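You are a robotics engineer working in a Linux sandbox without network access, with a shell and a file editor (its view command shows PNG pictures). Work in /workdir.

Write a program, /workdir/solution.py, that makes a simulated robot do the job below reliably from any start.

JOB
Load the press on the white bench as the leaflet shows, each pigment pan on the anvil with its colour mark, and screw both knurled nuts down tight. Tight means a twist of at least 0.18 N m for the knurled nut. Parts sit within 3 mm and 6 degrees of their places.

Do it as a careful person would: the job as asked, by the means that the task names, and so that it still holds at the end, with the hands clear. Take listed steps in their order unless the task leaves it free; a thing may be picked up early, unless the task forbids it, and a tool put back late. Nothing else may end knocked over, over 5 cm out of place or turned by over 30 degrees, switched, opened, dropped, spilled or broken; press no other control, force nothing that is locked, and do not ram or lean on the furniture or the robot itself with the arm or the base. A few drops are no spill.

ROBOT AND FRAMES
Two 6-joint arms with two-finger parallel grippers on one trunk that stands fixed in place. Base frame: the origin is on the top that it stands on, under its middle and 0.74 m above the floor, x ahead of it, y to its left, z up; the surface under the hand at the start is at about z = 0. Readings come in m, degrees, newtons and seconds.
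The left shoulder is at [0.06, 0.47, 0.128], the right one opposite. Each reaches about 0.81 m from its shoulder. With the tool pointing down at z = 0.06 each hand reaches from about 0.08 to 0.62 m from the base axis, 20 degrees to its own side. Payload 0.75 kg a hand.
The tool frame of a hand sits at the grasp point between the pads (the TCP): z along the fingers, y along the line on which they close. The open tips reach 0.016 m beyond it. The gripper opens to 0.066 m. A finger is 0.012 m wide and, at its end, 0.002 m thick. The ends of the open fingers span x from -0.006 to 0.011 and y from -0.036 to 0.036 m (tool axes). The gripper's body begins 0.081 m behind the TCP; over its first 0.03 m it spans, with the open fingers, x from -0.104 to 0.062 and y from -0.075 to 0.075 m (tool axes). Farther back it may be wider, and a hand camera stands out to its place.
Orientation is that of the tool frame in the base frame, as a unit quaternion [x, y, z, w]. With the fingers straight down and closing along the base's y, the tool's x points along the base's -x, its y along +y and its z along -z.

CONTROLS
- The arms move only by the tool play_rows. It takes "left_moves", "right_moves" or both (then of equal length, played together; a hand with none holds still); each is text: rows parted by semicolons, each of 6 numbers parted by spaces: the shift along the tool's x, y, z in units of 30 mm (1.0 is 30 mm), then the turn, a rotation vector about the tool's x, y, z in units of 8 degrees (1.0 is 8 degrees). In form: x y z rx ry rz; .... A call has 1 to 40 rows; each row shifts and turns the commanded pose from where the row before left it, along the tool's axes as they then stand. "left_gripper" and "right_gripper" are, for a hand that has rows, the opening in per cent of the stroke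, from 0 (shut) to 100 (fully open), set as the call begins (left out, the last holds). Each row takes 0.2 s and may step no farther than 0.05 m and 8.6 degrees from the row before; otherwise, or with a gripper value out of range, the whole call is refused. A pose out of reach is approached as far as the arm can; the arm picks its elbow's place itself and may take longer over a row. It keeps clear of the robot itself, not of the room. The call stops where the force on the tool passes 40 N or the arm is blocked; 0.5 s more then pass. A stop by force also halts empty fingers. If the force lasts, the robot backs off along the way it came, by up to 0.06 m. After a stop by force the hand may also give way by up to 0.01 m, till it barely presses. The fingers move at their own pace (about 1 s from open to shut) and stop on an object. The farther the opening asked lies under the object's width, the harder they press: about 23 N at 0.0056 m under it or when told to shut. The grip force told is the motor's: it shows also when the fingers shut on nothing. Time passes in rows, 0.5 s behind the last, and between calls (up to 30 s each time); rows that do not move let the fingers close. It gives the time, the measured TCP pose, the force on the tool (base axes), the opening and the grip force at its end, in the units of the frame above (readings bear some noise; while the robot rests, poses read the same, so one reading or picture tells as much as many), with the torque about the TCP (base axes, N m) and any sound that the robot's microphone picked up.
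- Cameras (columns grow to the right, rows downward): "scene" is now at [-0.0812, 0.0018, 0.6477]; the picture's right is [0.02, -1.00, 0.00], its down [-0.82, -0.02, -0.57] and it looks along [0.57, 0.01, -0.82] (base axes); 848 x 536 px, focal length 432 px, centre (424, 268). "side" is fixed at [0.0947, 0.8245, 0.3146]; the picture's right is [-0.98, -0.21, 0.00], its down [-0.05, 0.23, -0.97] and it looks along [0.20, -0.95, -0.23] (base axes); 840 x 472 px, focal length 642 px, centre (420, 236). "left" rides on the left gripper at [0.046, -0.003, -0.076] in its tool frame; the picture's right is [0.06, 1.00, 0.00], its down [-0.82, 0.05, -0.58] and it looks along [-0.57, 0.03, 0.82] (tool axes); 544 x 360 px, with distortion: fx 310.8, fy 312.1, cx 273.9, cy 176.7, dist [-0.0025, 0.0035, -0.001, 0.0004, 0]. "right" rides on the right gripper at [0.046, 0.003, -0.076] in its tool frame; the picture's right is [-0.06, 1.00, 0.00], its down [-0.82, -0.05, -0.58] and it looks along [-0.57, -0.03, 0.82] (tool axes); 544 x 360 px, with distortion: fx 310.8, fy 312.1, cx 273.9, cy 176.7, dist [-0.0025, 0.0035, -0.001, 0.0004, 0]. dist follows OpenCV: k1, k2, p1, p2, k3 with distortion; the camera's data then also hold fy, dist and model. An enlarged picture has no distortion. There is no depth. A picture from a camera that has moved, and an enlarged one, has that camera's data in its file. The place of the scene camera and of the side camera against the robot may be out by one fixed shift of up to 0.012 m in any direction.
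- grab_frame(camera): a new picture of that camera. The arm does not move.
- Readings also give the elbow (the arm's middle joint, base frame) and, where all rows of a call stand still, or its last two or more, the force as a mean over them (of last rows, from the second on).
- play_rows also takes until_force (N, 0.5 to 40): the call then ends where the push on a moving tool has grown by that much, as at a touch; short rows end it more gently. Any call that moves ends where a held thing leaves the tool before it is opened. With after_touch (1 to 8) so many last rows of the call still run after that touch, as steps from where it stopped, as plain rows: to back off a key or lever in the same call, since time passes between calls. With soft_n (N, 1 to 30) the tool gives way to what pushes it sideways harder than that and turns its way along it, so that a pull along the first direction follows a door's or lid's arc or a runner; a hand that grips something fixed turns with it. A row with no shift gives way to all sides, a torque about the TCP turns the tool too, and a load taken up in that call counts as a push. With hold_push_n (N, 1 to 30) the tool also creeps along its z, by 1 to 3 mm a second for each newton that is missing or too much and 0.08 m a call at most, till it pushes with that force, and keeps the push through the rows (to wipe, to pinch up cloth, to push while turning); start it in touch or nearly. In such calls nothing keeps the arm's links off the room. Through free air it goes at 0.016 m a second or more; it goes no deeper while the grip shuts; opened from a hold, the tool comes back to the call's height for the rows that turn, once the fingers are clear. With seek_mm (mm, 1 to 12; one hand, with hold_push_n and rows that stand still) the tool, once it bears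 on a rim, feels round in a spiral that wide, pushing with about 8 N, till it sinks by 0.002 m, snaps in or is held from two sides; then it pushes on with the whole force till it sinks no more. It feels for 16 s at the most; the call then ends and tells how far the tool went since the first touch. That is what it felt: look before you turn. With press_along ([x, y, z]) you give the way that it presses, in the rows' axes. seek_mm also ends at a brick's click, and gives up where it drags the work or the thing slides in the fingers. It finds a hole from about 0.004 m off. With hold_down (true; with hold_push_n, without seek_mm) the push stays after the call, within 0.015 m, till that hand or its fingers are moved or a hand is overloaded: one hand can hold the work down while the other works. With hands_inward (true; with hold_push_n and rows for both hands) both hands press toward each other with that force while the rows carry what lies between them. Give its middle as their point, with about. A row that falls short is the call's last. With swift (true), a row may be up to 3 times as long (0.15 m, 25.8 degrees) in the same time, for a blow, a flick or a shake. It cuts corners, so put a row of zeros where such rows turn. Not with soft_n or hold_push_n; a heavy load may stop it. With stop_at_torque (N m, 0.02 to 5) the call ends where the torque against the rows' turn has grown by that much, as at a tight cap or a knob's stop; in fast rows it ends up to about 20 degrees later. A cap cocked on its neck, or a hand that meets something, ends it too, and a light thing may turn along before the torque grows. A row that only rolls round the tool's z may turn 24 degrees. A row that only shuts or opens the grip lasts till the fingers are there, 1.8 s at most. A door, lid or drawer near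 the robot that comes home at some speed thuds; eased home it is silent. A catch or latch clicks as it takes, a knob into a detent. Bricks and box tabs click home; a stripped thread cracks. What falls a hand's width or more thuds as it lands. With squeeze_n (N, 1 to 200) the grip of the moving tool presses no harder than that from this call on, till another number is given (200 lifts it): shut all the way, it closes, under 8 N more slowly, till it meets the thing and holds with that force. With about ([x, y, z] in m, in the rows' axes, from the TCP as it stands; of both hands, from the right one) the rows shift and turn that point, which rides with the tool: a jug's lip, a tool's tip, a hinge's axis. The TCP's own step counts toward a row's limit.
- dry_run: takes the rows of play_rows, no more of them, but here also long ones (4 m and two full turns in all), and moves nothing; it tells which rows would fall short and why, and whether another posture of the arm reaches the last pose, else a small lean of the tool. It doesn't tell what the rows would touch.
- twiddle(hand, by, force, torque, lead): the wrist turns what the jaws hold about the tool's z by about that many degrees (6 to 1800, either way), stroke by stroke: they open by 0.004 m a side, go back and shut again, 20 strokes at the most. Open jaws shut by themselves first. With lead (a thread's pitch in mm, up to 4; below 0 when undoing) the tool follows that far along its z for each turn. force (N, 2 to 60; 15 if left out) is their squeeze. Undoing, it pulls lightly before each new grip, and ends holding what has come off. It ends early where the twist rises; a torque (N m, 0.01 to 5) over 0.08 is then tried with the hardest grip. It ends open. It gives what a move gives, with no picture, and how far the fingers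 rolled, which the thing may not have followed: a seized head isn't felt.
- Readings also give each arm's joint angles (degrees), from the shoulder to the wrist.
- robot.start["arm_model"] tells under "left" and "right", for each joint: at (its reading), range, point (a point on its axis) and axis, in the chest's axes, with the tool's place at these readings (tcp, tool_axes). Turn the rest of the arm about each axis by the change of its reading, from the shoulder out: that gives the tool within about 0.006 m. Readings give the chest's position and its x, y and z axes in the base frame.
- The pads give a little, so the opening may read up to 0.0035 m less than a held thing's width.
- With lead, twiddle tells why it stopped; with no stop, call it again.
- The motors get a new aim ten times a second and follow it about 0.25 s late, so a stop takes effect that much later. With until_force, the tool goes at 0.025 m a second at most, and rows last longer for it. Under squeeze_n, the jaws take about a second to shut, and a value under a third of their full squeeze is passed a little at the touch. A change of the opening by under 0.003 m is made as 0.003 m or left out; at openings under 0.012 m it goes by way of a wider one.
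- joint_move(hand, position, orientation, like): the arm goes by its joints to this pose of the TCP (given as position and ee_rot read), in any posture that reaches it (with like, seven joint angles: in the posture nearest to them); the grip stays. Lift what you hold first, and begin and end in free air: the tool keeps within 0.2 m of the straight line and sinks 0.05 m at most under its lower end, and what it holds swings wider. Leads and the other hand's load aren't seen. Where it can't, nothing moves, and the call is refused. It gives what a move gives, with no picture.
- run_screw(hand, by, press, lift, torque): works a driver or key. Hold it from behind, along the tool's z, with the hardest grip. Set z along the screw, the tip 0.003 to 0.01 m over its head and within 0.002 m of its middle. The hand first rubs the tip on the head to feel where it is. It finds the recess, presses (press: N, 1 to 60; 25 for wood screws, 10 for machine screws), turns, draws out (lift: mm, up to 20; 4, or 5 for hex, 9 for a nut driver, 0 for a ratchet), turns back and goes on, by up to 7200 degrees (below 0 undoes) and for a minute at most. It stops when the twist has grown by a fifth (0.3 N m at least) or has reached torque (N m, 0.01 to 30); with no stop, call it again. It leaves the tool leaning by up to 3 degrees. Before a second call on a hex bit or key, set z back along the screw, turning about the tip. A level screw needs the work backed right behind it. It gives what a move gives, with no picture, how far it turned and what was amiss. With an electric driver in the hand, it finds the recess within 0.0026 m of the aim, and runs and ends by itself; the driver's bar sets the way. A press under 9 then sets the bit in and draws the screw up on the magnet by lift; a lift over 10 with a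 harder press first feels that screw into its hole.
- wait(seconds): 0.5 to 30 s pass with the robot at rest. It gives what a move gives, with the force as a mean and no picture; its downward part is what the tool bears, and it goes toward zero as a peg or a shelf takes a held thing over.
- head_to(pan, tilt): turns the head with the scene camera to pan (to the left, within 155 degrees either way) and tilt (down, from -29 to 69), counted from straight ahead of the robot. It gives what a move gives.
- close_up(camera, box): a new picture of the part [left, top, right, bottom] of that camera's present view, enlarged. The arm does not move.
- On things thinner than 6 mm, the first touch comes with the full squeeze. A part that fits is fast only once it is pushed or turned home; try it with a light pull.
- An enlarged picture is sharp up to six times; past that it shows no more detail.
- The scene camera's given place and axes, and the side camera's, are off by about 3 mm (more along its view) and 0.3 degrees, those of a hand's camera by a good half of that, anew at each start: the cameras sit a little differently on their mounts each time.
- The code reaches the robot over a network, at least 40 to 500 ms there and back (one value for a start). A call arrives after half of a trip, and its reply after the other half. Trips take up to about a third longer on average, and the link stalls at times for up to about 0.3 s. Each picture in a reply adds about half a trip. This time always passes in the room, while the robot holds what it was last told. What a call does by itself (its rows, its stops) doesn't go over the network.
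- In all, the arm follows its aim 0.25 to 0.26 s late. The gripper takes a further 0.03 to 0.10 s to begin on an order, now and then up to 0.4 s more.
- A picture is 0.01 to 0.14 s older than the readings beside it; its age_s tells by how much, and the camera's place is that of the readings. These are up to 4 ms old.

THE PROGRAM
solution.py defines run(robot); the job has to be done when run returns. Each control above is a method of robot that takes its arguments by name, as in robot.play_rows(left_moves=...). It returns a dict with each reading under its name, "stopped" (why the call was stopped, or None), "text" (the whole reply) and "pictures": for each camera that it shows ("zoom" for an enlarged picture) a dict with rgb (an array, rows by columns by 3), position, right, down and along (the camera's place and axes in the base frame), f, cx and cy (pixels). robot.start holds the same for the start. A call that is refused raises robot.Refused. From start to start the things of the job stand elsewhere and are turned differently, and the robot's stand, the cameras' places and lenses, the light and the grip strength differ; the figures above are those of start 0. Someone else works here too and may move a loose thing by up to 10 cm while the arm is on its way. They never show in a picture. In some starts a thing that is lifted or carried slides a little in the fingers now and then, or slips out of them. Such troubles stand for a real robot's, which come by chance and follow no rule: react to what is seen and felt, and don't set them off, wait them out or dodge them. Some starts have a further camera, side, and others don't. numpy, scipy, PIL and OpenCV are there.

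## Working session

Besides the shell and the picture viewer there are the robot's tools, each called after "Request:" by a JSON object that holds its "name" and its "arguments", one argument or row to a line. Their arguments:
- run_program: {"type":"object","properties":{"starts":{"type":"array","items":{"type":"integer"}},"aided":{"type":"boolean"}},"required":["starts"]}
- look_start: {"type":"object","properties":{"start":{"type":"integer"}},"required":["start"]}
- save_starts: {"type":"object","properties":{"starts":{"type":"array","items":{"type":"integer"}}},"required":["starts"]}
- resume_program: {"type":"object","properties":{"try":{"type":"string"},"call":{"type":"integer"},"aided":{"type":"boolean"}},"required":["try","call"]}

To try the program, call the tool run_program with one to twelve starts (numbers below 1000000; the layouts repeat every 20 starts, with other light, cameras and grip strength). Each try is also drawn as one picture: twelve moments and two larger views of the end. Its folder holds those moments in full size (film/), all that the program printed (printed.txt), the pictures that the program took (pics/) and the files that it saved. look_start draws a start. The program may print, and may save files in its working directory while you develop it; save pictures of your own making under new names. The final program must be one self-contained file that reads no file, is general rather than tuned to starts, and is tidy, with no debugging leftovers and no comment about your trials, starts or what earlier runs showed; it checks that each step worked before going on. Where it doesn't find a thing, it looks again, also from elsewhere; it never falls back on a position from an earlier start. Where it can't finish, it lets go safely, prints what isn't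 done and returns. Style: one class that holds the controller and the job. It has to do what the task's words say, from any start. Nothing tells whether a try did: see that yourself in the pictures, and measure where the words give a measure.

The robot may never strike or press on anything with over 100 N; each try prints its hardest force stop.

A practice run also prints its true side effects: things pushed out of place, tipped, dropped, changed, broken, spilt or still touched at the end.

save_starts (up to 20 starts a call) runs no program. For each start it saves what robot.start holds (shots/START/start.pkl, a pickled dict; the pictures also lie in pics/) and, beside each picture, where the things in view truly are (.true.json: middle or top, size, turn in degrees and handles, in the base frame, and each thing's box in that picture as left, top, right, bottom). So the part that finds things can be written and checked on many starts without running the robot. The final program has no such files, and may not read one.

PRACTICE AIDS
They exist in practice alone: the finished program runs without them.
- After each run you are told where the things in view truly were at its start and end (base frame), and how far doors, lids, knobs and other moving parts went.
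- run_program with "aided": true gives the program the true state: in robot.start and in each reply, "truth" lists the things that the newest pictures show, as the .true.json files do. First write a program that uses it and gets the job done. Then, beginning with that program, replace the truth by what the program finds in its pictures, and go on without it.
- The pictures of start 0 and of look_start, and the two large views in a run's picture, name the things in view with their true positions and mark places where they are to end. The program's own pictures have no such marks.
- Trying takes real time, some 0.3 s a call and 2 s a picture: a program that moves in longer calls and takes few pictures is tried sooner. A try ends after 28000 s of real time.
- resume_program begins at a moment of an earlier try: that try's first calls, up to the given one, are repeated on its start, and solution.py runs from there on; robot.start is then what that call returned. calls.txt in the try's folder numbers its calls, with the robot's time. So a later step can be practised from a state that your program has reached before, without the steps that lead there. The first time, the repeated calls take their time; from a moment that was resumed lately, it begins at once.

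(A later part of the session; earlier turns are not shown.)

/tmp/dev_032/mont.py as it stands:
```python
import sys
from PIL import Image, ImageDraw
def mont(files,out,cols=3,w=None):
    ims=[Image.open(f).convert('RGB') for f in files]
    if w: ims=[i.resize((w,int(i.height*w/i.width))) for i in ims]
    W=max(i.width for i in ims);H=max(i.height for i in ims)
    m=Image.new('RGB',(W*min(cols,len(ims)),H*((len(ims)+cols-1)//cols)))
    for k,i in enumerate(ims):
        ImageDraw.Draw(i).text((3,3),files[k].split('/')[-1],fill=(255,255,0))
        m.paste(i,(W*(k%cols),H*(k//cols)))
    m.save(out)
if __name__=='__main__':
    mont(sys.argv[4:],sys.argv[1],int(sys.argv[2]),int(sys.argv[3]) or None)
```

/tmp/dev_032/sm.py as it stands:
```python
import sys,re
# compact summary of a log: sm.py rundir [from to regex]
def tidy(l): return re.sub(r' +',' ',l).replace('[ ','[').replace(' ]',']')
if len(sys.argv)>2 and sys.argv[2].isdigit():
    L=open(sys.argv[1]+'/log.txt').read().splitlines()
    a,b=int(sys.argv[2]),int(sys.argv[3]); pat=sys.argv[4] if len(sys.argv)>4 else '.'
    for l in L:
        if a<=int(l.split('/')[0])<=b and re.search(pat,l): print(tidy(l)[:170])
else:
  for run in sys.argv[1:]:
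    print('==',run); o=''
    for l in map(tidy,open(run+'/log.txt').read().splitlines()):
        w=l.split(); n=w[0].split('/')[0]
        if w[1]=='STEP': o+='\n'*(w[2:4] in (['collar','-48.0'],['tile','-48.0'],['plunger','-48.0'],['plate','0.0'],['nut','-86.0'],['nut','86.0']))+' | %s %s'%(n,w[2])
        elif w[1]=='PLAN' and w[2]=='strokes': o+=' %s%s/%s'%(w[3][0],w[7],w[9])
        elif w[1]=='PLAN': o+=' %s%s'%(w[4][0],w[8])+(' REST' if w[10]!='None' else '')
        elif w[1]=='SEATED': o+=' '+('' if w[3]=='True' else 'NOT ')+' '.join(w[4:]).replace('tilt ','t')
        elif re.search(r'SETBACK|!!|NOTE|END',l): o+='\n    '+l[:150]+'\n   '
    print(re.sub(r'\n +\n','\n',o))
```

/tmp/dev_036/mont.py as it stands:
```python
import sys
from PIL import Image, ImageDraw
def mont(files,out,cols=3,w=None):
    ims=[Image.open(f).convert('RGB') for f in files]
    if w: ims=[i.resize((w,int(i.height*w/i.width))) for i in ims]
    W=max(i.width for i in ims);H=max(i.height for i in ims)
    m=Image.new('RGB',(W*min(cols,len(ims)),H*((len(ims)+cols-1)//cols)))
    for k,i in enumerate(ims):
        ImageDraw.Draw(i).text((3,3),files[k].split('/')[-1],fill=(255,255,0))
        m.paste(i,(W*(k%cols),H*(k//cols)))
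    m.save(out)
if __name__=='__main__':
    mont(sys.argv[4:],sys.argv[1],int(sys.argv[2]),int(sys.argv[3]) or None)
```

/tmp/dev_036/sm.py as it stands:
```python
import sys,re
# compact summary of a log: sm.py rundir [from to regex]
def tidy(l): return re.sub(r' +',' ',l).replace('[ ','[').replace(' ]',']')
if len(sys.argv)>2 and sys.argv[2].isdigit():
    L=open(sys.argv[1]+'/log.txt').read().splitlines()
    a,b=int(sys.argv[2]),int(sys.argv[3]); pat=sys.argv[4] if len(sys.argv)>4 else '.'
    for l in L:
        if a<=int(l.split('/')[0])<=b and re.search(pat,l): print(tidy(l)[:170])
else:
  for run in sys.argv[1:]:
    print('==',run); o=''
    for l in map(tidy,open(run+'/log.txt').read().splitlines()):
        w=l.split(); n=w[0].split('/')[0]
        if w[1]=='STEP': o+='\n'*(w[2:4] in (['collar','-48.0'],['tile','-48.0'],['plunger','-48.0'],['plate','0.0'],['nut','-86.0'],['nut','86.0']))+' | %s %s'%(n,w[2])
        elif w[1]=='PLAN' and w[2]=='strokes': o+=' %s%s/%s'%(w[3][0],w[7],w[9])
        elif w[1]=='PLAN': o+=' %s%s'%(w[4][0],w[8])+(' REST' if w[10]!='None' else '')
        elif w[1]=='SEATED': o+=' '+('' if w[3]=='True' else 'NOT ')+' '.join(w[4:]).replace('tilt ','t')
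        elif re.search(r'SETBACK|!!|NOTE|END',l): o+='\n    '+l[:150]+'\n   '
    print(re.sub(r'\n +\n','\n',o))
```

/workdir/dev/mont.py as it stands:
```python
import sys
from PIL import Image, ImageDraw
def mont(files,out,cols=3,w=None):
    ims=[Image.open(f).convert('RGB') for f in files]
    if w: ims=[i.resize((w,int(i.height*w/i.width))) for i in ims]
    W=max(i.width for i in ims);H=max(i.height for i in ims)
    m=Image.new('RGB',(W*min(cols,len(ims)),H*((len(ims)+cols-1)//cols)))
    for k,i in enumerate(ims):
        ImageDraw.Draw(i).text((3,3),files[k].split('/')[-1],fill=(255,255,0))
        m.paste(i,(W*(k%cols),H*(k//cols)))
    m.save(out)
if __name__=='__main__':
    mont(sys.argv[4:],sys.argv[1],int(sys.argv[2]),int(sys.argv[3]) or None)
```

```bash
cd /workdir/dev; python3 sm.py ../runs/036_start31 | head -40; python3 sm.py ../runs/036_start30 | head -30
```

```text
== ../runs/036_start31
 | 14 pan l16 [-0.4 0.2 -0.3] t0.2 | 49 pan l8 [0.2 -0.2 -0.3] t0.3 | 78 pan l0 [-1. 0.7 0.1] t0.2
 | 106 collar l16 [-0.8 0.7 -0.4] t0.1 | 137 collar l8 [0.6 0.1 -0.7] t0.4 | 168 collar l0 [-0.1 0.2 -0.8] t0.2
 | 200 tile l16 [0.5 0.7 0.8] t0.1 | 223 tile l8 [0.8 -1.6 -0.8] t2.1 | 256 tile l0 [1.8 -0.4 2.1] t4.9
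 | 291 plunger r0 [-0.4 0.1 -0.6] t0.1 | 321 plunger r0 [-0.9 -0.3 -0.3] t0.4 | 347 plunger r0 [-2. 1. -0.6] t0.2
 | 376 plate r0 NOT [-1.6 -0. 1.2] t1.7 r0 NOT [-0.1 -0.3 0.9] t1.3 r0 NOT [0.1 -0.5 1.2] t1.5 r0 NOT [-1.5 0.5 1.] t2.0 r0 [-0.9 0.2 1.2] t0.9 | 622 bar r0 [-0. -0.1 -1.2] t0.2
 | 661 nut r0 [0.1 0.5 -0.3] t0.7 | 694 tighten r0/280 [-86. -0.1 76.9] counted 76.2 T 0.41
 | 805 nut r0 [-0.1 0.2 -0.3] t0.9 | 837 tighten l0/120 [86. 0.1 77.4] counted 76.4 T 0.42 | 972 tighten r0/280 [-86. -0.1 76.6] counted 76.0 T 0.43
    989/2203 END
   
== ../runs/036_start30
 | 14 pan r16 [0.6 0.3 -1.1] t0.5 | 55 pan l16 [-0. 0.1 -0.3] t0.2 | 89 pan l-8 [-0.3 0.4 -0.] t0.3
 | 116 collar l0 REST r0 [-0.1 1. -0.5] t0.4 | 168 collar l16 [-0.4 0.8 -0.5] t0.1 | 209 collar l8 [1. 0.6 -1.] t0.2
 | 239 tile l0 REST
    263/558 !! play_rows stopped in row 1 (left hand): the force on the tool passed its limit at 40 N (the readings are from after the stop); the commande
    r0 [-0.7 -0.5 2.4] t5.8 | 296 tile l16
    326/698 SETBACK the tile does not go down
    [0.2 0.8 0.6] t0.3 | 350 tile l8 [0.4 -0.8 0.4] t0.3
 | 387 plunger r0 [-1.2 0.4 -0.4] t0.3 | 416 plunger r0 [-0.3 0. -0.5] t0.4 | 445 plunger r0 [-0.3 0.3 -0.1] t0.2
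 | 471 plate r0 [-1.3 0.4 -0.4] t0.7 | 538 bar r0 [-0.3 -0.4 -0.2] t0.7
 | 583 nut r0 [-0.3 0.2 -0.1] t0.4 | 613 tighten r0/280
    642/1336 !! play_rows stopped in row 11 (right hand): the torque grew by the amount asked; the commanded pose is now the measured one {'stops so far':
    [-86.1 -0.2 76.6] counted 76.4 T 0.38
 | 737 nut r8 [-0.6 -0.2 0.5] t0.6 | 772 tighten l0/280
    820/1800 !! play_rows stopped in row 11 (left hand): the torque grew by the amount asked; the commanded pose is now the measured one {'stops so far': 
    868/1910 !! play_rows stopped in row 8 (left hand): the torque grew by the amount asked; the commanded pose is now the measured one {'stops so far': '
    [85.9 0.1 76.9] counted 76.1 T 0.41 | 940 tighten r0/280 [-86. 0. 76.4] counted 76.0 T 0.41
    956/2054 END
   
```

```bash
cd /workdir/dev; python3 sm.py ../runs/036_start31 376 440 'slide_down|lower|SEATED|see plate|rise|insert|held|NOTE' | head -60; ls ../runs/036_start31 | grep -v '^o' | head -50; cat t10.py
```

```text
376/824 SEATED plunger True [-2. 1. -0.6] tilt 0.2
378/830 see plate ok 0.69/146/12 [-4.1 -0.7 5. -0.3 2.3 -0.1] sd [3.5 3.4 1.9 0.8 0.8 1.1]
381/837 see plate ok 0.76/151/10 [-0.4 0.7 -0.1 0.3 -0.7 0.6] sd [0.8 0.8 1.2 0.5 0.4 0.2]
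386/849 see plate ok 0.64/144/11 [-0.3 -0. -2.1 2.2 -1.5 0.6] sd [0.8 0.6 0.9 1. 1.4 1.5]
386/849 held [0.7 -0.6 0.5 -2.2 -1.5 -0.6]
391/859 insert
398/876 see plate ok 0.62/144/5 [0.3 0. -0.4 -0.6 0.1 -0.3] sd [0.5 0.1 0.7 0.4 1. 0.1]
398/876 held [0.4 -0.5 0.8 -1.7 -1.4 -0.4]
399/879 lower 2.5
403/885 lower -> -0.7
404/885 see plate ok 0.73/144/1 [-0. -0. -0. -0.3 0.1 -0.1] sd [0.5 0.1 0.6 0.4 1. 0.1]
404/885 held [0.4 -0.4 0.8 -1.4 -1.3 -0.3]
404/885 slide_down
404/885 lower 3 9
413/897 lower -> 11.5
414/898 lower 3 9
422/909 lower -> 5.2
423/911 lower 3 9
426/915 lower -> -0.7
426/915 lower 3.5 12 0
429/919 lower -> 0.4
433/922 see plate ok 0.53/125/3 [-1.9 0. 1.9 1.3 1.1 -0.2] sd [1.5 1.5 1.7 3. 3. 1.]
433/922 SEATED plate False [-1.6 -0. 1.2] tilt 1.7
435/926 see plate ok 0.52/123/8 [-2. -0.9 2. 0. 1.2 -0.1] sd [2.2 2.2 1. 0.6 0.4 1.]
437/930 see plate ok 0.55/120/3 [-0.3 -0.2 -0.1 -0.3 -0.4 -0.2] sd [0.5 0.4 0.7 0.4 0.3 0.2]
calls.txt
film
film.png
log.txt
pics
printed.txt
solution.py
state0049.pkl
state0078.pkl
state0106.pkl
state0137.pkl
state0168.pkl
state0200.pkl
state0223.pkl
state0256.pkl
state0291.pkl
state0321.pkl
state0347.pkl
state0376.pkl
state0622.pkl
state0661.pkl
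state0694.pkl
state0805.pkl
state0837.pkl
state0972.pkl
from rp import *
run=sys.argv[1]; P=pictures(run)
ims=[]
for n in map(int,sys.argv[2:]):
    if n in P:
        print(n,P[n]); im=load(P[n])['rgb']; sc=640/im.shape[1]; im=cv2.resize(im,None,fx=sc,fy=sc,interpolation=cv2.INTER_AREA); cv2.putText(im,str(n),(3,14),0,0.5,(255,0,0),1); ims.append(im)
tile(ims,2,'/tmp/m.png')
```

```bash
cd /workdir/dev; ls ../runs/036_start31/o04[23]*; python3 mont.py /tmp/m.png 2 800 ../runs/036_start31/o0433.jpg ../runs/036_start31/o0432.jpg
```

```text
../runs/036_start31/o0432.jpg
../runs/036_start31/o0433.jpg
../runs/036_start31/o0435.jpg
../runs/036_start31/o0437.jpg
```

View /tmp/m.png

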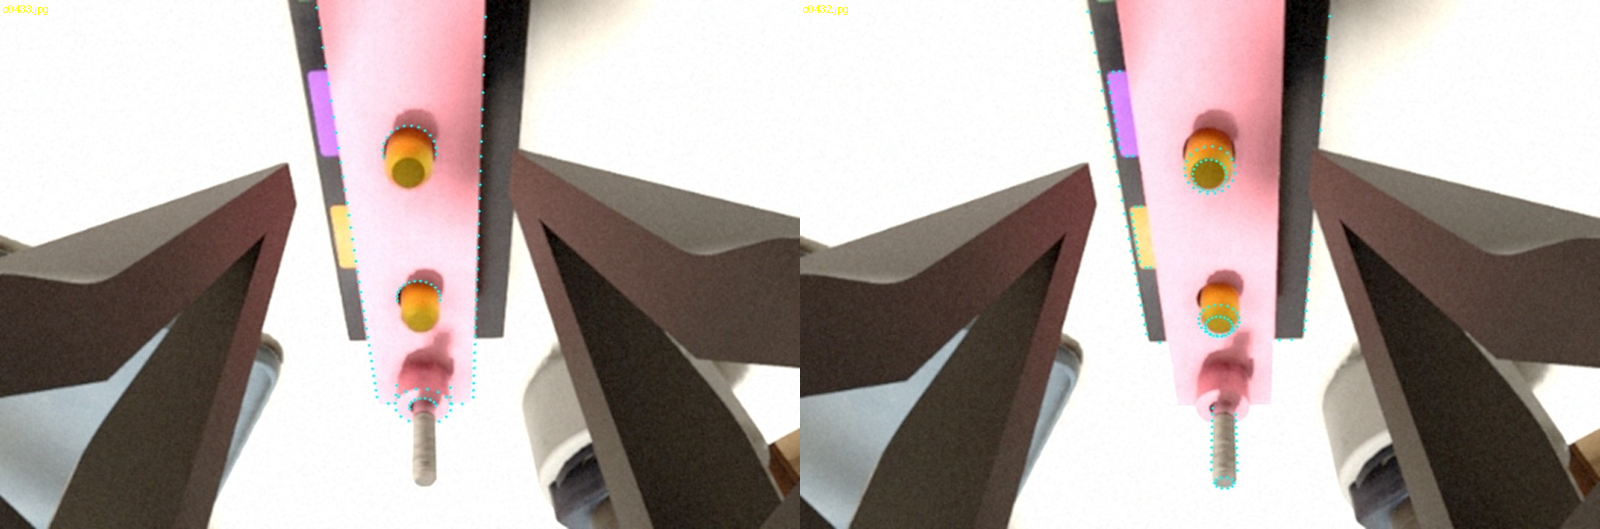

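```bash
cd /workdir/dev; python3 sm.py ../runs/036_start30 252 268 'mv|ap|lower|settle|!!|put' | head -40; grep -i -E "hardest|stop" ../runs/036_start30/printed.txt | head -3; sed -n 262,265p ../runs/036_start30/calls.txt | cut -c1-300
```

```text
253/542 settle 2 2
254/546 ap z32.1 miss [-2.8 -1.8 0.1 0. 0.6 0.] bias [0. 0. 0. 0. 0. 0.] F [0. -1.7 4.1] w23.8 post [72. 64. -12.]
255/549 ap z32.1 miss [-1.3 -1. 1.5 0. 0.1 -0.2] bias [-2.4 -1.6 0.1 0. 0.5 0.] F [0.6 0.4 3.] w23.8 post [72. 64. -12.]
255/549 lower 2.5
256/550 mv 2 z28.1 miss [0.1 -1.4 2.8 -0.4 0. 0.2] bias [-2.9 -2. 0.1 0. 0.6 -0.1] F [-0.7 5.5 2.3] w23.8 post [72. 64. -12.]
257/551 mv 2 z25.6 miss [0.4 -0.8 1.8 0.1 0. 0.] bias [-2.8 -2.6 0.1 -0.1 0.6 0.] F [-1.2 3.5 1.8] w23.8 post [73. 63. -12.]
258/553 mv 2 z23.1 miss [0.6 -1.5 1.4 -0.2 0. 0.] bias [-2.6 -2.9 0.1 -0.1 0.6 0.] F [-2.6 8. 4.7] w23.8 post [73. 63. -12.]
259/554 mv 2 z20.6 miss [0.2 -0.9 -0.9 -0.1 0. 0.] bias [-2.4 -3.5 0.1 -0.2 0.6 0.] F [-2.8 12.9 7.9] w23.8 post [73. 63. -12.]
260/555 mv 2 z18.1 miss [-0. 1.1 -3.4 0.3 0. 0.] bias [-2.4 -3.8 0.1 -0.2 0.6 0.] F [-1.6 11.9 12.1] w23.8 post [73. 62. -12.]
261/556 mv 2 z15.6 miss [-0.3 2.2 -5.8 0.5 0.1 0.] bias [-2.4 -3.4 0.1 -0.1 0.7 0.] F [-1.8 9.2 13.9] w23.8 post [73. 62. -12.]
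262/557 mv 2 z13.1 miss [-0.7 4.4 -8.6 1. 0.3 0.] bias [-2.5 -2.6 0.1 0.1 0.7 0.1] F [-0.9 2.7 18.2] w23.8 post [72. 62. -12.]
262/557 lower -> 11.6
263/558 !! play_rows stopped in row 1 (left hand): the force on the tool passed its limit at 40 N (the readings are from after the stop); the commanded pose is now the me
264/560 mv 6 z62.1 miss [-2.8 -1.5 -3.5 0.4 -0.2 -0.4] bias [0. 0. 0. 0. 0. 0.] F [-0.4 -2.3 -7.4] w28.9 post [70. 68. -12.]
266/569 mv 27 z241.3 miss [-3.7 -0.9 2.6 1.3 -0.6 -0.2] bias [0. 0. 0. 0. 0. 0.] F [6.9 -1.8 1.6] w28.9 post [100. 94. -2.]
267/576 mv 27 z73.3 miss [-0.5 0.2 0.8 0.2 0.2 0.] bias [0. 0. 0. 0. 0. 0.] F [-0.1 1.6 5.] w35.5 post [71. 69. 9.]
268/576 settle 1.5 2.0
262 557.4 s play_rows
263 558.3 s play_rows
264 560.5 s play_rows
265 560.5 s grab_frame
```

```bash
cd /workdir/dev; python3 sm.py ../runs/036_start30 312 350 'mv|ap|lower|settle|!!|put|insert|held|SET|see tile' | head -60
```

```text
312/670 ap z60.3 miss [-1.7 -1.9 3.1 -0.1 -0.3 -0.2] bias [0. 0. 0. 0. 0. 0.] F [-1.9 5.3 2.4] w23.8 post [45. 64. 7.]
313/672 ap z60.3 miss [-0.8 0.1 -1.6 -0.2 -0.1 0.1] bias [-1.6 -1.7 2.8 -0.1 -0.3 -0.2] F [-1.4 1.8 3.1] w23.8 post [44. 65. 7.]
314/675 ap z60.3 miss [-1.2 -0.8 0.2 0.1 -0.1 0.1] bias [-2.1 -1.6 1.8 -0.2 -0.4 -0.1] F [0.9 -0.9 4.] w23.8 post [45. 64. 7.]
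315/677 ap z60.3 miss [0.3 1. -1. 0.2 0.2 -0.2] bias [-2.6 -1.9 1.9 -0.2 -0.4 -0.1] F [1.3 -1.6 4.3] w23.8 post [45. 64. 7.]
316/680 ap z60.3 miss [0.4 0.9 -0.4 0.4 0.1 0.] bias [-2.5 -1.6 1.5 -0.1 -0.3 -0.1] F [1.7 -1.2 4.4] w23.8 post [45. 64. 7.]
317/682 ap z60.3 miss [1.4 -0. 0.2 -0.3 -0.1 -0.1] bias [-2.4 -1.3 1.4 -0. -0.3 -0.1] F [-2.5 5.6 3.] w23.8 post [45. 65. 7.]
318/684 ap z60.3 miss [-0.6 -0.4 -0.5 0.1 -0.1 0.] bias [-1.9 -1.3 1.5 -0.1 -0.4 -0.2] F [-0.1 1.1 3.8] w23.8 post [45. 64. 7.]
319/684 see tile ok 0.89/62/0z [0. 0. 0. -0.1 -0.1 -0.] sd [0.6 0.1 0.7 0.7 1.3 1.5]
319/684 held [-3. 0.1 1.1 -0.1 15.6 0.1]
320/684 settle 0.7 1.2 2.0
321/688 ap z58.8 miss [0.9 0.4 -0.2 0.1 -0.1 0.3] bias [-1.9 -1.3 1.5 -0.1 -0.4 -0.2] F [-0.9 1.4 2.7] w23.8 post [45. 64. 7.]
322/690 ap z58.8 miss [-1.4 0.3 -0.5 0.3 0.3 -0.2] bias [-1.1 -1. 1.3 -0. -0.4 0.1] F [1. -0.7 4.2] w23.8 post [45. 63. 7.]
323/693 ap z58.8 miss [-0.8 -0.7 -0.7 -0.3 -0.1 0.1] bias [-2. -0.8 1. 0.2 -0.2 -0.1] F [1.7 -3.1 5.5] w23.8 post [45. 65. 7.]
324/695 ap z58.8 miss [-0.6 -0.4 -0.7 0.2 0.1 -0.1] bias [-2.3 -1.1 0.7 0.1 -0.3 -0.1] F [-0.6 2.1 3.2] w23.8 post [46. 64. 7.]
324/695 lower 2.5
325/696 mv 2 z57.0 miss [1. -0.8 2.9 -0.4 -0.3 0.1] bias [-2.5 -1.3 0.7 0.1 -0.2 -0.1] F [-3.2 7.8 1.7] w23.8 post [45. 64. 7.]
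326/698 mv 2 z56.0 miss [-3.4 1.4 -11. 1.2 0.6 -0.3] bias [-2.2 -1.6 0.7 -0.1 -0.3 -0.1] F [3.6 -8.2 -3.6] w23.8 post [45. 63. 7.]
326/698 lower -> 13.7
326/698 SETBACK the tile does not go down
327/699 mv 4 z97.0 miss [-1.4 -0.7 -7.4 0.6 0.2 0.] bias [-2.2 -1.6 0.7 -0.1 -0.3 -0.1] F [0.9 -1.4 -6.8] w23.8 post [42. 68. 7.]
328/702 mv 8 z138.3 miss [-0.3 -2.2 1. 0.2 -0.2 -0.1] bias [0. 0. 0. 0. 0. 0.] F [-0.2 2.1 4.] w23.8 post [46. 72. 7.]
329/702 see tile ok 0.76/62/0z [-0. 0. -0. 0. 0. 0.] sd [0.6 0.1 0.7 0.6 1.2 1.5]
329/702 held [-3. 0.1 1.1 -0.1 15.6 0.1]
330/702 settle 3 2.5
331/707 ap z88.3 miss [-2.5 -1.1 0.8 0.1 -0.2 -0.2] bias [0. 0. 0. 0. 0. 0.] F [1.4 -1.9 4.7] w23.8 post [42. 68. 7.]
332/707 insert
332/707 settle 1.0 1.2 4.0
333/711 ap z60.3 miss [-1.4 -0.4 0.1 0.1 -0.3 -0.] bias [0. 0. 0. 0. 0. 0.] F [0.4 1. 4.] w23.8 post [45. 64. 7.]
334/714 ap z60.3 miss [1.5 0.6 0.9 -0.3 0.1 0.1] bias [-1.3 -0.4 0.1 0.1 -0.2 -0.] F [1.8 -3. 3.9] w23.8 post [45. 64. 7.]
335/716 ap z60.3 miss [-0.4 -0.4 -1.1 0.2 0.1 0.1] bias [-0.3 0. 0.7 -0.1 -0.2 0.] F [-0.4 2.7 2.7] w23.8 post [46. 64. 7.]
336/716 see tile ok 0.89/62/0z [0. -0. 0. -0. -0. -0.] sd [0.6 0.1 0.7 0.5 1.2 1.5]
336/716 held [-3. 0.1 1.1 -0.1 15.6 0.1]
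337/716 settle 0.7 1.2 2.0
338/720 ap z58.8 miss [-0.8 -0.9 0.1 0.2 0. 0.] bias [-0.3 0. 0.7 -0.1 -0.2 0.] F [-1.5 3.3 2.4] w23.8 post [46. 63. 7.]
339/722 ap z58.8 miss [-0.2 -1.4 0.6 -0.1 -0.2 -0.1] bias [-1.1 -0.8 0.8 0.2 -0.1 0.] F [-3.5 5.8 2.8] w23.8 post [46. 64. 7.]
340/724 ap z58.8 miss [-1. 0.4 -1. 0.6 0.1 0.] bias [-1.2 -1.7 1.2 0.1 -0.3 -0.] F [1. -1.4 4.4] w23.8 post [46. 63. 7.]
341/727 ap z58.8 miss [-0.3 0.8 -1.1 -0. 0. 0.1] bias [-1.6 -1.6 0.8 0.3 -0.2 0.] F [1. -2. 4.3] w23.8 post [45. 64. 7.]
342/729 ap z58.8 miss [0.6 1.2 -0.7 -0.1 -0. -0.2] bias [-1.8 -1.3 0.5 0.3 -0.2 0.] F [-1. 0.8 4.3] w23.8 post [45. 64. 7.]
343/732 ap z58.8 miss [-0.1 0.4 -1.5 -0. 0. 0.1] bias [-1.5 -0.9 0.2 0.2 -0.2 -0.] F [0.4 -1.7 4.3] w23.8 post [45. 64. 7.]
344/734 ap z58.8 miss [0.1 -0.4 0.1 0.3 0.1 0.2] bias [-1.6 -0.7 -0.3 0.2 -0.2 0.] F [0.1 3.1 3.2] w23.8 post [46. 63. 7.]
344/734 lower 2.5
345/735 mv 2 z56.2 miss [1.5 -0.2 0.1 0. 0.1 0.2] bias [-1.5 -0.9 -0.3 0.3 -0.2 0.1] F [-2.5 5.7 1.6] w23.8 post [46. 63. 7.]
346/736 mv 2 z53.7 miss [1.4 -0.4 0.7 -0.3 0.1 0.2] bias [-0.9 -1. -0.3 0.4 -0.1 0.2] F [-7.4 14.2 2.3] w23.8 post [46. 63. 7.]
346/736 lower -> -0.3
348/740 mv 4 z77.9 miss [-2.7 2.2 -10.1 1.3 0.5 -0.2] bias [-0.9 -1. -0.3 0.4 -0.1 0.2] F [9.5 -19.8 -2.] w35.7 post [46. 65. 7.]
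350/740 see tile ok 0.77/53/1z [-0.8 -0.6 1.1 0.2 0.2 0.] sd [1.5 1.5 1.6 3. 3. 1.]
```

```bash
cd /workdir/dev; python3 sm.py ../runs/036_start21 | cut -c1-420 | head -60
```

```text
== ../runs/036_start21
 | 14 pan r8 [0.8 -0.1 -0.5] t0.1 | 52 pan l16 [-0.1 -0.4 0.] t0.2 | 77 pan r24
    87/249 !! play_rows stopped in row 12 (right hand): the held thing left the tool; the commanded pose is now the measured one {}
    88/251 SETBACK the pan has slipped out of the fingers
    95/260 NOTE found [('pan', [216, 115, 13], 0)]
    98/274 NOTE lies pan [220. 117. 5.] tilt 0 on press [-129. 179.] True
    r16 [0.7 -0.3 -0.6] t0.1
 | 136 collar r16 [0.2 -1. -0.6] t0.1 | 161 collar l16 [0.4 -0.2 -0.7] t0.1 | 201 collar l0 REST r0 [0.1 -0. -0.6] t0.3
 | 259 tile l16 [-0.9 1. -0.2] t1.1 | 290 tile l16 [-1. 0.2 0.6] t1.5 | 316 tile l0 REST r0
    350/927 !! play_rows stopped in row 4 (right hand): the held thing left the tool; the commanded pose is now the measured one {}
    351/929 SETBACK the tile has slipped out of the fingers
    358/939 NOTE found [('tile', [132, -3, -9], 19)]
    361/955 NOTE lies tile [129. -3. 2.] tilt 10 on press [-179. 38.] False
    r0
    371/985 SETBACK the tile is not in sight
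    378/996 NOTE found [('tile', [125, 22, -5], 10)]
    381/1012 NOTE lies tile [124. 22. 4.] tilt 9 on press [-191. 60.] False
    r0
    393/1055 SETBACK the tile is not in sight
    400/1066 NOTE found [('tile', [137, 3, 10], 0)]
    403/1081 NOTE lies tile [138. 3. 5.] tilt 9 on press [-172. 46.] False
    r0 [-1.1 1.6 1.5] t6.7
 | 431 plunger r0 [0.5 0.9 -0.1] t0.5 | 459 plunger r0 [0.2 0.3 0.] t0.3 | 486 plunger r0 [0.5 0.3 0.1] t0.5
 | 514 plate r0
    523/1381 !! play_rows stopped in row 13 (right hand): the held thing left the tool; the commanded pose is now the measured one {}
    524/1384 SETBACK the guide plate has slipped out of the fingers
    531/1391 NOTE found [('plate', [314, -350, 13], 0)]
    534/1421 NOTE lies plate [314. -350. 13.] tilt 2 on press [105. -235.] True
    r0
    541/1441 !! play_rows stopped in row 6 (right hand): the held thing left the tool; the commanded pose is now the measured one {}
    542/1444 SETBACK the guide plate has slipped out of the fingers
    549/1453 NOTE found [('plate', [313, -350, 13], 0)]
    552/1484 NOTE lies plate [313. -350. 14.] tilt 1 on press [104. -235.] True
    r0 [-0. 0.4 0.2] t0.5 | 603 bar r0 [-0.1 0.3 -0.3] t4.6
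 | 643 nut r0 [-0. -0.6 -0.6] t0.4 | 673 tighten r0/280 [-85.9 0.2 77.4] counted 76.1 T 0.40
 | 802 nut r0 [-0.4 -0.4 -0.6] t0.1 | 837 tighten r0/280 [86. 0.2 77.] counted 76.0 T 0.40 | 970 tighten r0/280 [-85.9 0.2 76.7] counted 75.9 T 0.41
    994/2674 END
   
```

```bash
cd /workdir/dev; python3 sm.py ../runs/036_start21 358 412 'see tile|look|NOTE|SETB|pick' | head -50; ls ../runs/036_start21/o03[56]* ../runs/036_start21/o04[0]* | xargs -n1 basename | tr '\n' ' '; python3 mont.py /tmp/m.png 3 520 ../runs/036_start21/o0358.jpg ../runs/036_start21/o0360.jpg ../runs/036_start21/o0361.jpg ../runs/036_start21/o0400.jpg ../runs/036_start21/o0402.jpg ../runs/036_start21/o0403.jpg
```

```text
358/939 see tile ok 0.75/147/0z [0.2 -0. -12. 0. -0.7 -0.] sd [10.1 10.1 10.2 7.7 8. 3.8]
358/939 NOTE found [('tile', [132, -3, -9], 19)]
359/955 look tile
360/955 see tile ok 0.72/110/12 [-4.8 3.8 1.3 15.1 13.1 -3.] sd [2.5 2.5 12.9 5.1 5.2 3.6]
361/955 see tile ok 0.66/92/14z [0.7 -1.6 5.7 0.7 8.6 -0.4] sd [0.8 0.9 5.6 3.4 3.3 3.2]
361/955 NOTE lies tile [129. -3. 2.] tilt 10 on press [-179. 38.] False
361/955 pick 0.26179938779914946
362/963 look tile
363/963 see tile ok 0.60/91/18 [1.5 1.4 -7.9 10. -6.7 -1.1] sd [3.4 3.4 2.7 1.5 1.4 3.2]
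365/969 see tile ok 0.43/87/3z [-0.8 -0.8 0.9 -1. 1.9 1.] sd [1.1 1. 2.3 1.3 1.3 3.2]
371/985 SETBACK the tile is not in sight
378/996 see tile ok 0.73/90/0z [2.3 0.6 -13.3 0.3 -1.5 -0.1] sd [10.1 10.1 10.2 7.9 8. 3.2]
378/996 NOTE found [('tile', [125, 22, -5], 10)]
379/1012 look tile
380/1012 see tile ok 0.77/110/6 [-0.8 -2.6 -2.3 -14.3 4.1 1.4] sd [4. 2.8 12.9 5.2 5.3 3.2]
381/1012 see tile ok 0.67/91/5z [0.5 1. 9.2 0.5 5.6 0.1] sd [0.5 0.9 6. 3.3 3.3 3.1]
381/1012 NOTE lies tile [124. 22. 4.] tilt 9 on press [-191. 60.] False
382/1022 pick 0.7853981633974482
383/1029 look tile
384/1029 see tile ok 0.57/91/12 [-1.6 -1.3 -2.5 -0.8 -10.4 -0.7] sd [3.6 3.3 3.2 1.5 1.5 3.3]
386/1036 see tile ok 0.47/87/13z [-0.2 1. -0.5 4.7 1.9 -0.1] sd [1.2 1. 2.5 1.4 1.4 3.3]
393/1055 SETBACK the tile is not in sight
400/1066 see tile ok 0.75/109/42z [8.4 -0. -20. -0.1 -21.6 0.] sd [10.1 10.1 1.6 0.2 0.2 3.]
400/1066 NOTE found [('tile', [137, 3, 10], 0)]
401/1081 look tile
402/1081 see tile ok 0.74/110/9 [2.7 -2.5 -17. -13.7 -1.2 0.] sd [4.4 1.1 8.7 4.1 4.1 3.]
403/1081 see tile ok 0.69/90/1z [0.1 0. 2.1 -1.7 -1.6 -0.] sd [0.3 0.7 4. 2.9 2.9 3.]
403/1081 NOTE lies tile [138. 3. 5.] tilt 9 on press [-172. 46.] False
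404/1091 pick 1.5707963267948966
405/1098 look tile
406/1098 see tile ok 0.69/87/6 [0.7 -0.3 -6.2 0.6 5.6 -0.2] sd [2.4 2.5 2. 1.2 1.2 3.2]
409/1107 see tile ok 0.72/87/37z [0.9 1. -2.2 1.3 -8.6 0.5] sd [1. 0.8 1.7 1.1 1.2 3.2]
o0358.jpg o0360.jpg o0361.jpg o0363.jpg o0365.jpg o0400.jpg o0402.jpg o0403.jpg o0406.jpg o0409.jpg 
```

View /tmp/m.png

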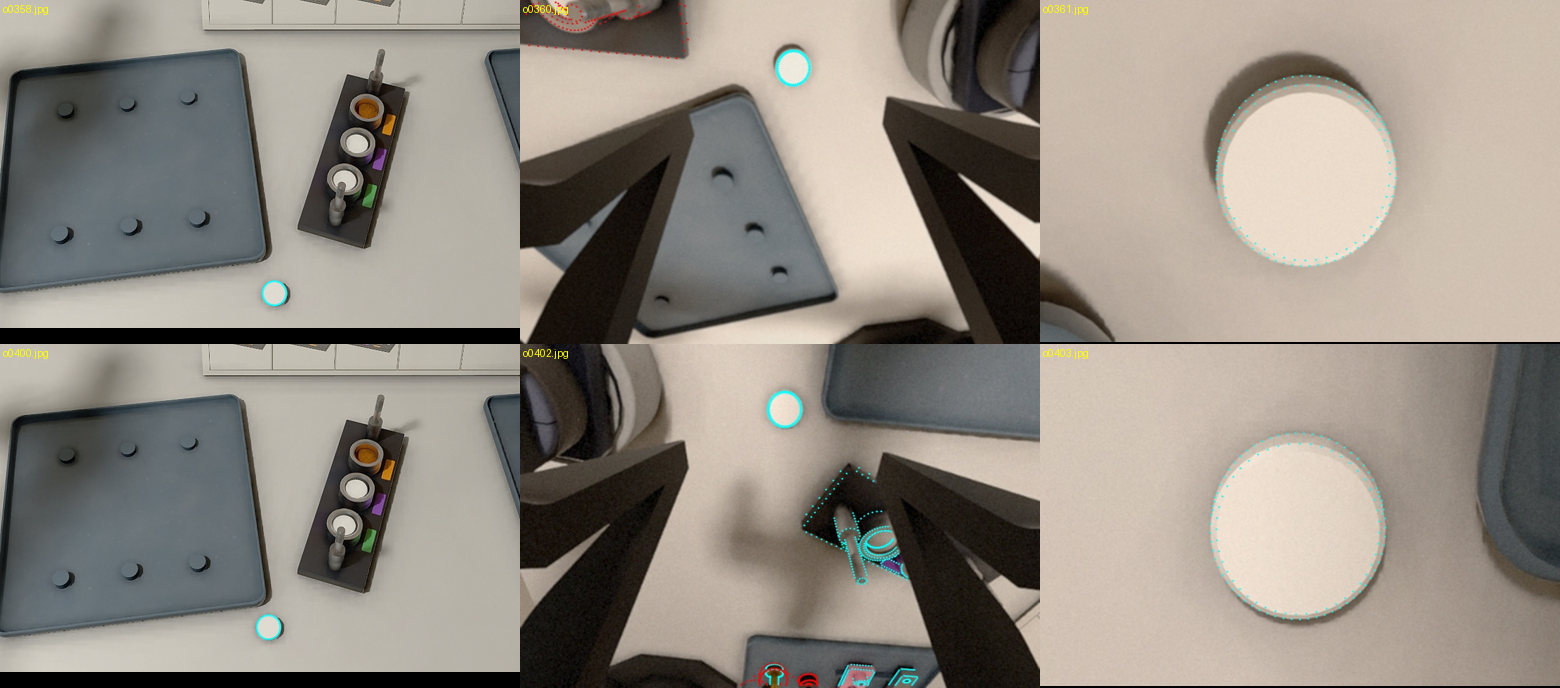

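```bash
cd /workdir/dev; python3 sm.py ../runs/036_start25 325 372 'see plunger|look|NOTE|SETB|pick|PLAN|set_grip|!!|held|SEATED|insert|sight' | head -50; python3 t10.py ../runs/036_start25 347 349 355 356 357
```

```text
329/726 set_grip 23.0
331/730 look press
333/730 see plunger ok 0.68/100/0z [0.4 -0.1 0.3 0.2 -0.8 -0.] sd [1.5 1.5 1.7 3. 3. 1.]
333/730 SEATED plunger True [0.4 0.1 0.2] tilt 0.7
333/730 PLAN plunger 48.0 right cost 0.3 lean 0 rest None 0.1s
333/730 pick 0.5235987755982989
334/736 look plunger
335/736 see plunger ok 0.53/107/3 [2. 0.4 -0.4 4.3 -2.6 -0.] sd [2.8 2.8 1.9 0.7 0.7 3.2]
337/741 see plunger ok 0.71/94/4z [0.1 -1.9 -0.2 0.1 0.4 0.] sd [1. 1. 1.7 0.6 0.6 3.2]
339/747 set_grip 0
341/751 !! play_rows stopped in row 7 (right hand): the held thing left the tool; the commanded pose is now the measured one {}
341/751 set_grip 23.0
342/753 SETBACK the plunger has slipped out of the fingers
349/760 see plunger ok 0.79/105/0z [0.4 -0.4 -0.8 0. -0.1 0.] sd [10.3 10.2 1.7 0.2 0.2 3.]
349/760 NOTE found [('plunger', [257, -308, 4], 0)]
350/776 look plunger
351/776 see plunger ok 0.54/108/1 [-1. 0.8 3.4 4.6 -0.3 -0.] sd [4.2 3.7 7.5 4. 4. 3.]
352/776 see plunger ok 0.70/104/3z [0.5 -0.2 -1.6 -2.1 0.4 -0.] sd [0.5 0.4 1.8 2.8 2.8 3.]
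352/776 NOTE lies plunger [258. -308. 4.] tilt 1 on press [132. -286.] True
352/776 PLAN plunger 48.0 right cost 0.3 lean 0 rest None 0.1s
352/776 pick 0.5235987755982988
353/781 look plunger
354/781 see plunger ok 0.52/104/1 [-1.2 0.3 4.4 -0.2 0. 0.] sd [2.1 2. 1.4 1.2 1.2 3.2]
356/786 see plunger NO 0.02/97/2z [0.4 0.4 -0. -0.6 0.7 0.] sd [0.5 0.4 1.4 1.2 1.2 3.2]
356/786 look plunger
357/786 see plunger NO 0.03/96/26 [0.2 1.3 2.9 -5.8 5.4 0.1] sd [0.5 0.4 1.4 1.2 1.2 3.2]
357/786 see plunger NO 0.14/77/14 [-6. -19.3 -0.9 -4.9 -0.6 0.1] sd [6.2 6.2 2.9 1.4 1.4 4.4]
358/786 see plunger NO 0.10/80/15z [-6.5 -20.2 -1.4 -2.3 -0.6 0.1] sd [6. 6. 2.5 1.2 1.2 4.4]
358/786 SETBACK the plunger is not in sight
365/796 see plunger ok 0.80/105/0z [1.8 -2. -3.6 0.5 -0.1 0.] sd [10.3 10.2 1.7 0.2 0.2 3.]
365/796 NOTE found [('plunger', [242, -357, 4], 0)]
366/812 look plunger
367/812 see plunger ok 0.65/104/1 [0.2 0.1 4.4 1. 0.1 -0.] sd [3.9 4.2 7.4 4. 4. 3.]
368/812 see plunger ok 0.66/104/1z [0.3 0. -0.3 -0.1 0.3 -0.] sd [0.5 0.3 1.8 2.8 2.8 3.]
368/812 NOTE lies plunger [243. -357. 4.] tilt 0 on press [133. -337.] True
368/812 PLAN plunger 48.0 right cost 0.3 lean 0 rest None 0.0s
368/812 pick 0.5235987755982988
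369/816 look plunger
370/816 see plunger ok 0.63/105/1 [-0.6 0.2 5.1 0.3 -1.2 -0.] sd [2.3 2.2 1.5 1.2 1.2 3.2]
372/821 see plunger ok 0.70/98/0z [0.7 0.2 -0.7 -0.2 0.3 -0.] sd [1.1 1. 1.6 1.2 1.2 3.2]
347 ../runs/036_start25/pics/391_zoom
349 ../runs/036_start25/pics/393_zoom
356 ../runs/036_start25/pics/400_zoom
357 ../runs/036_start25/pics/401_right
```

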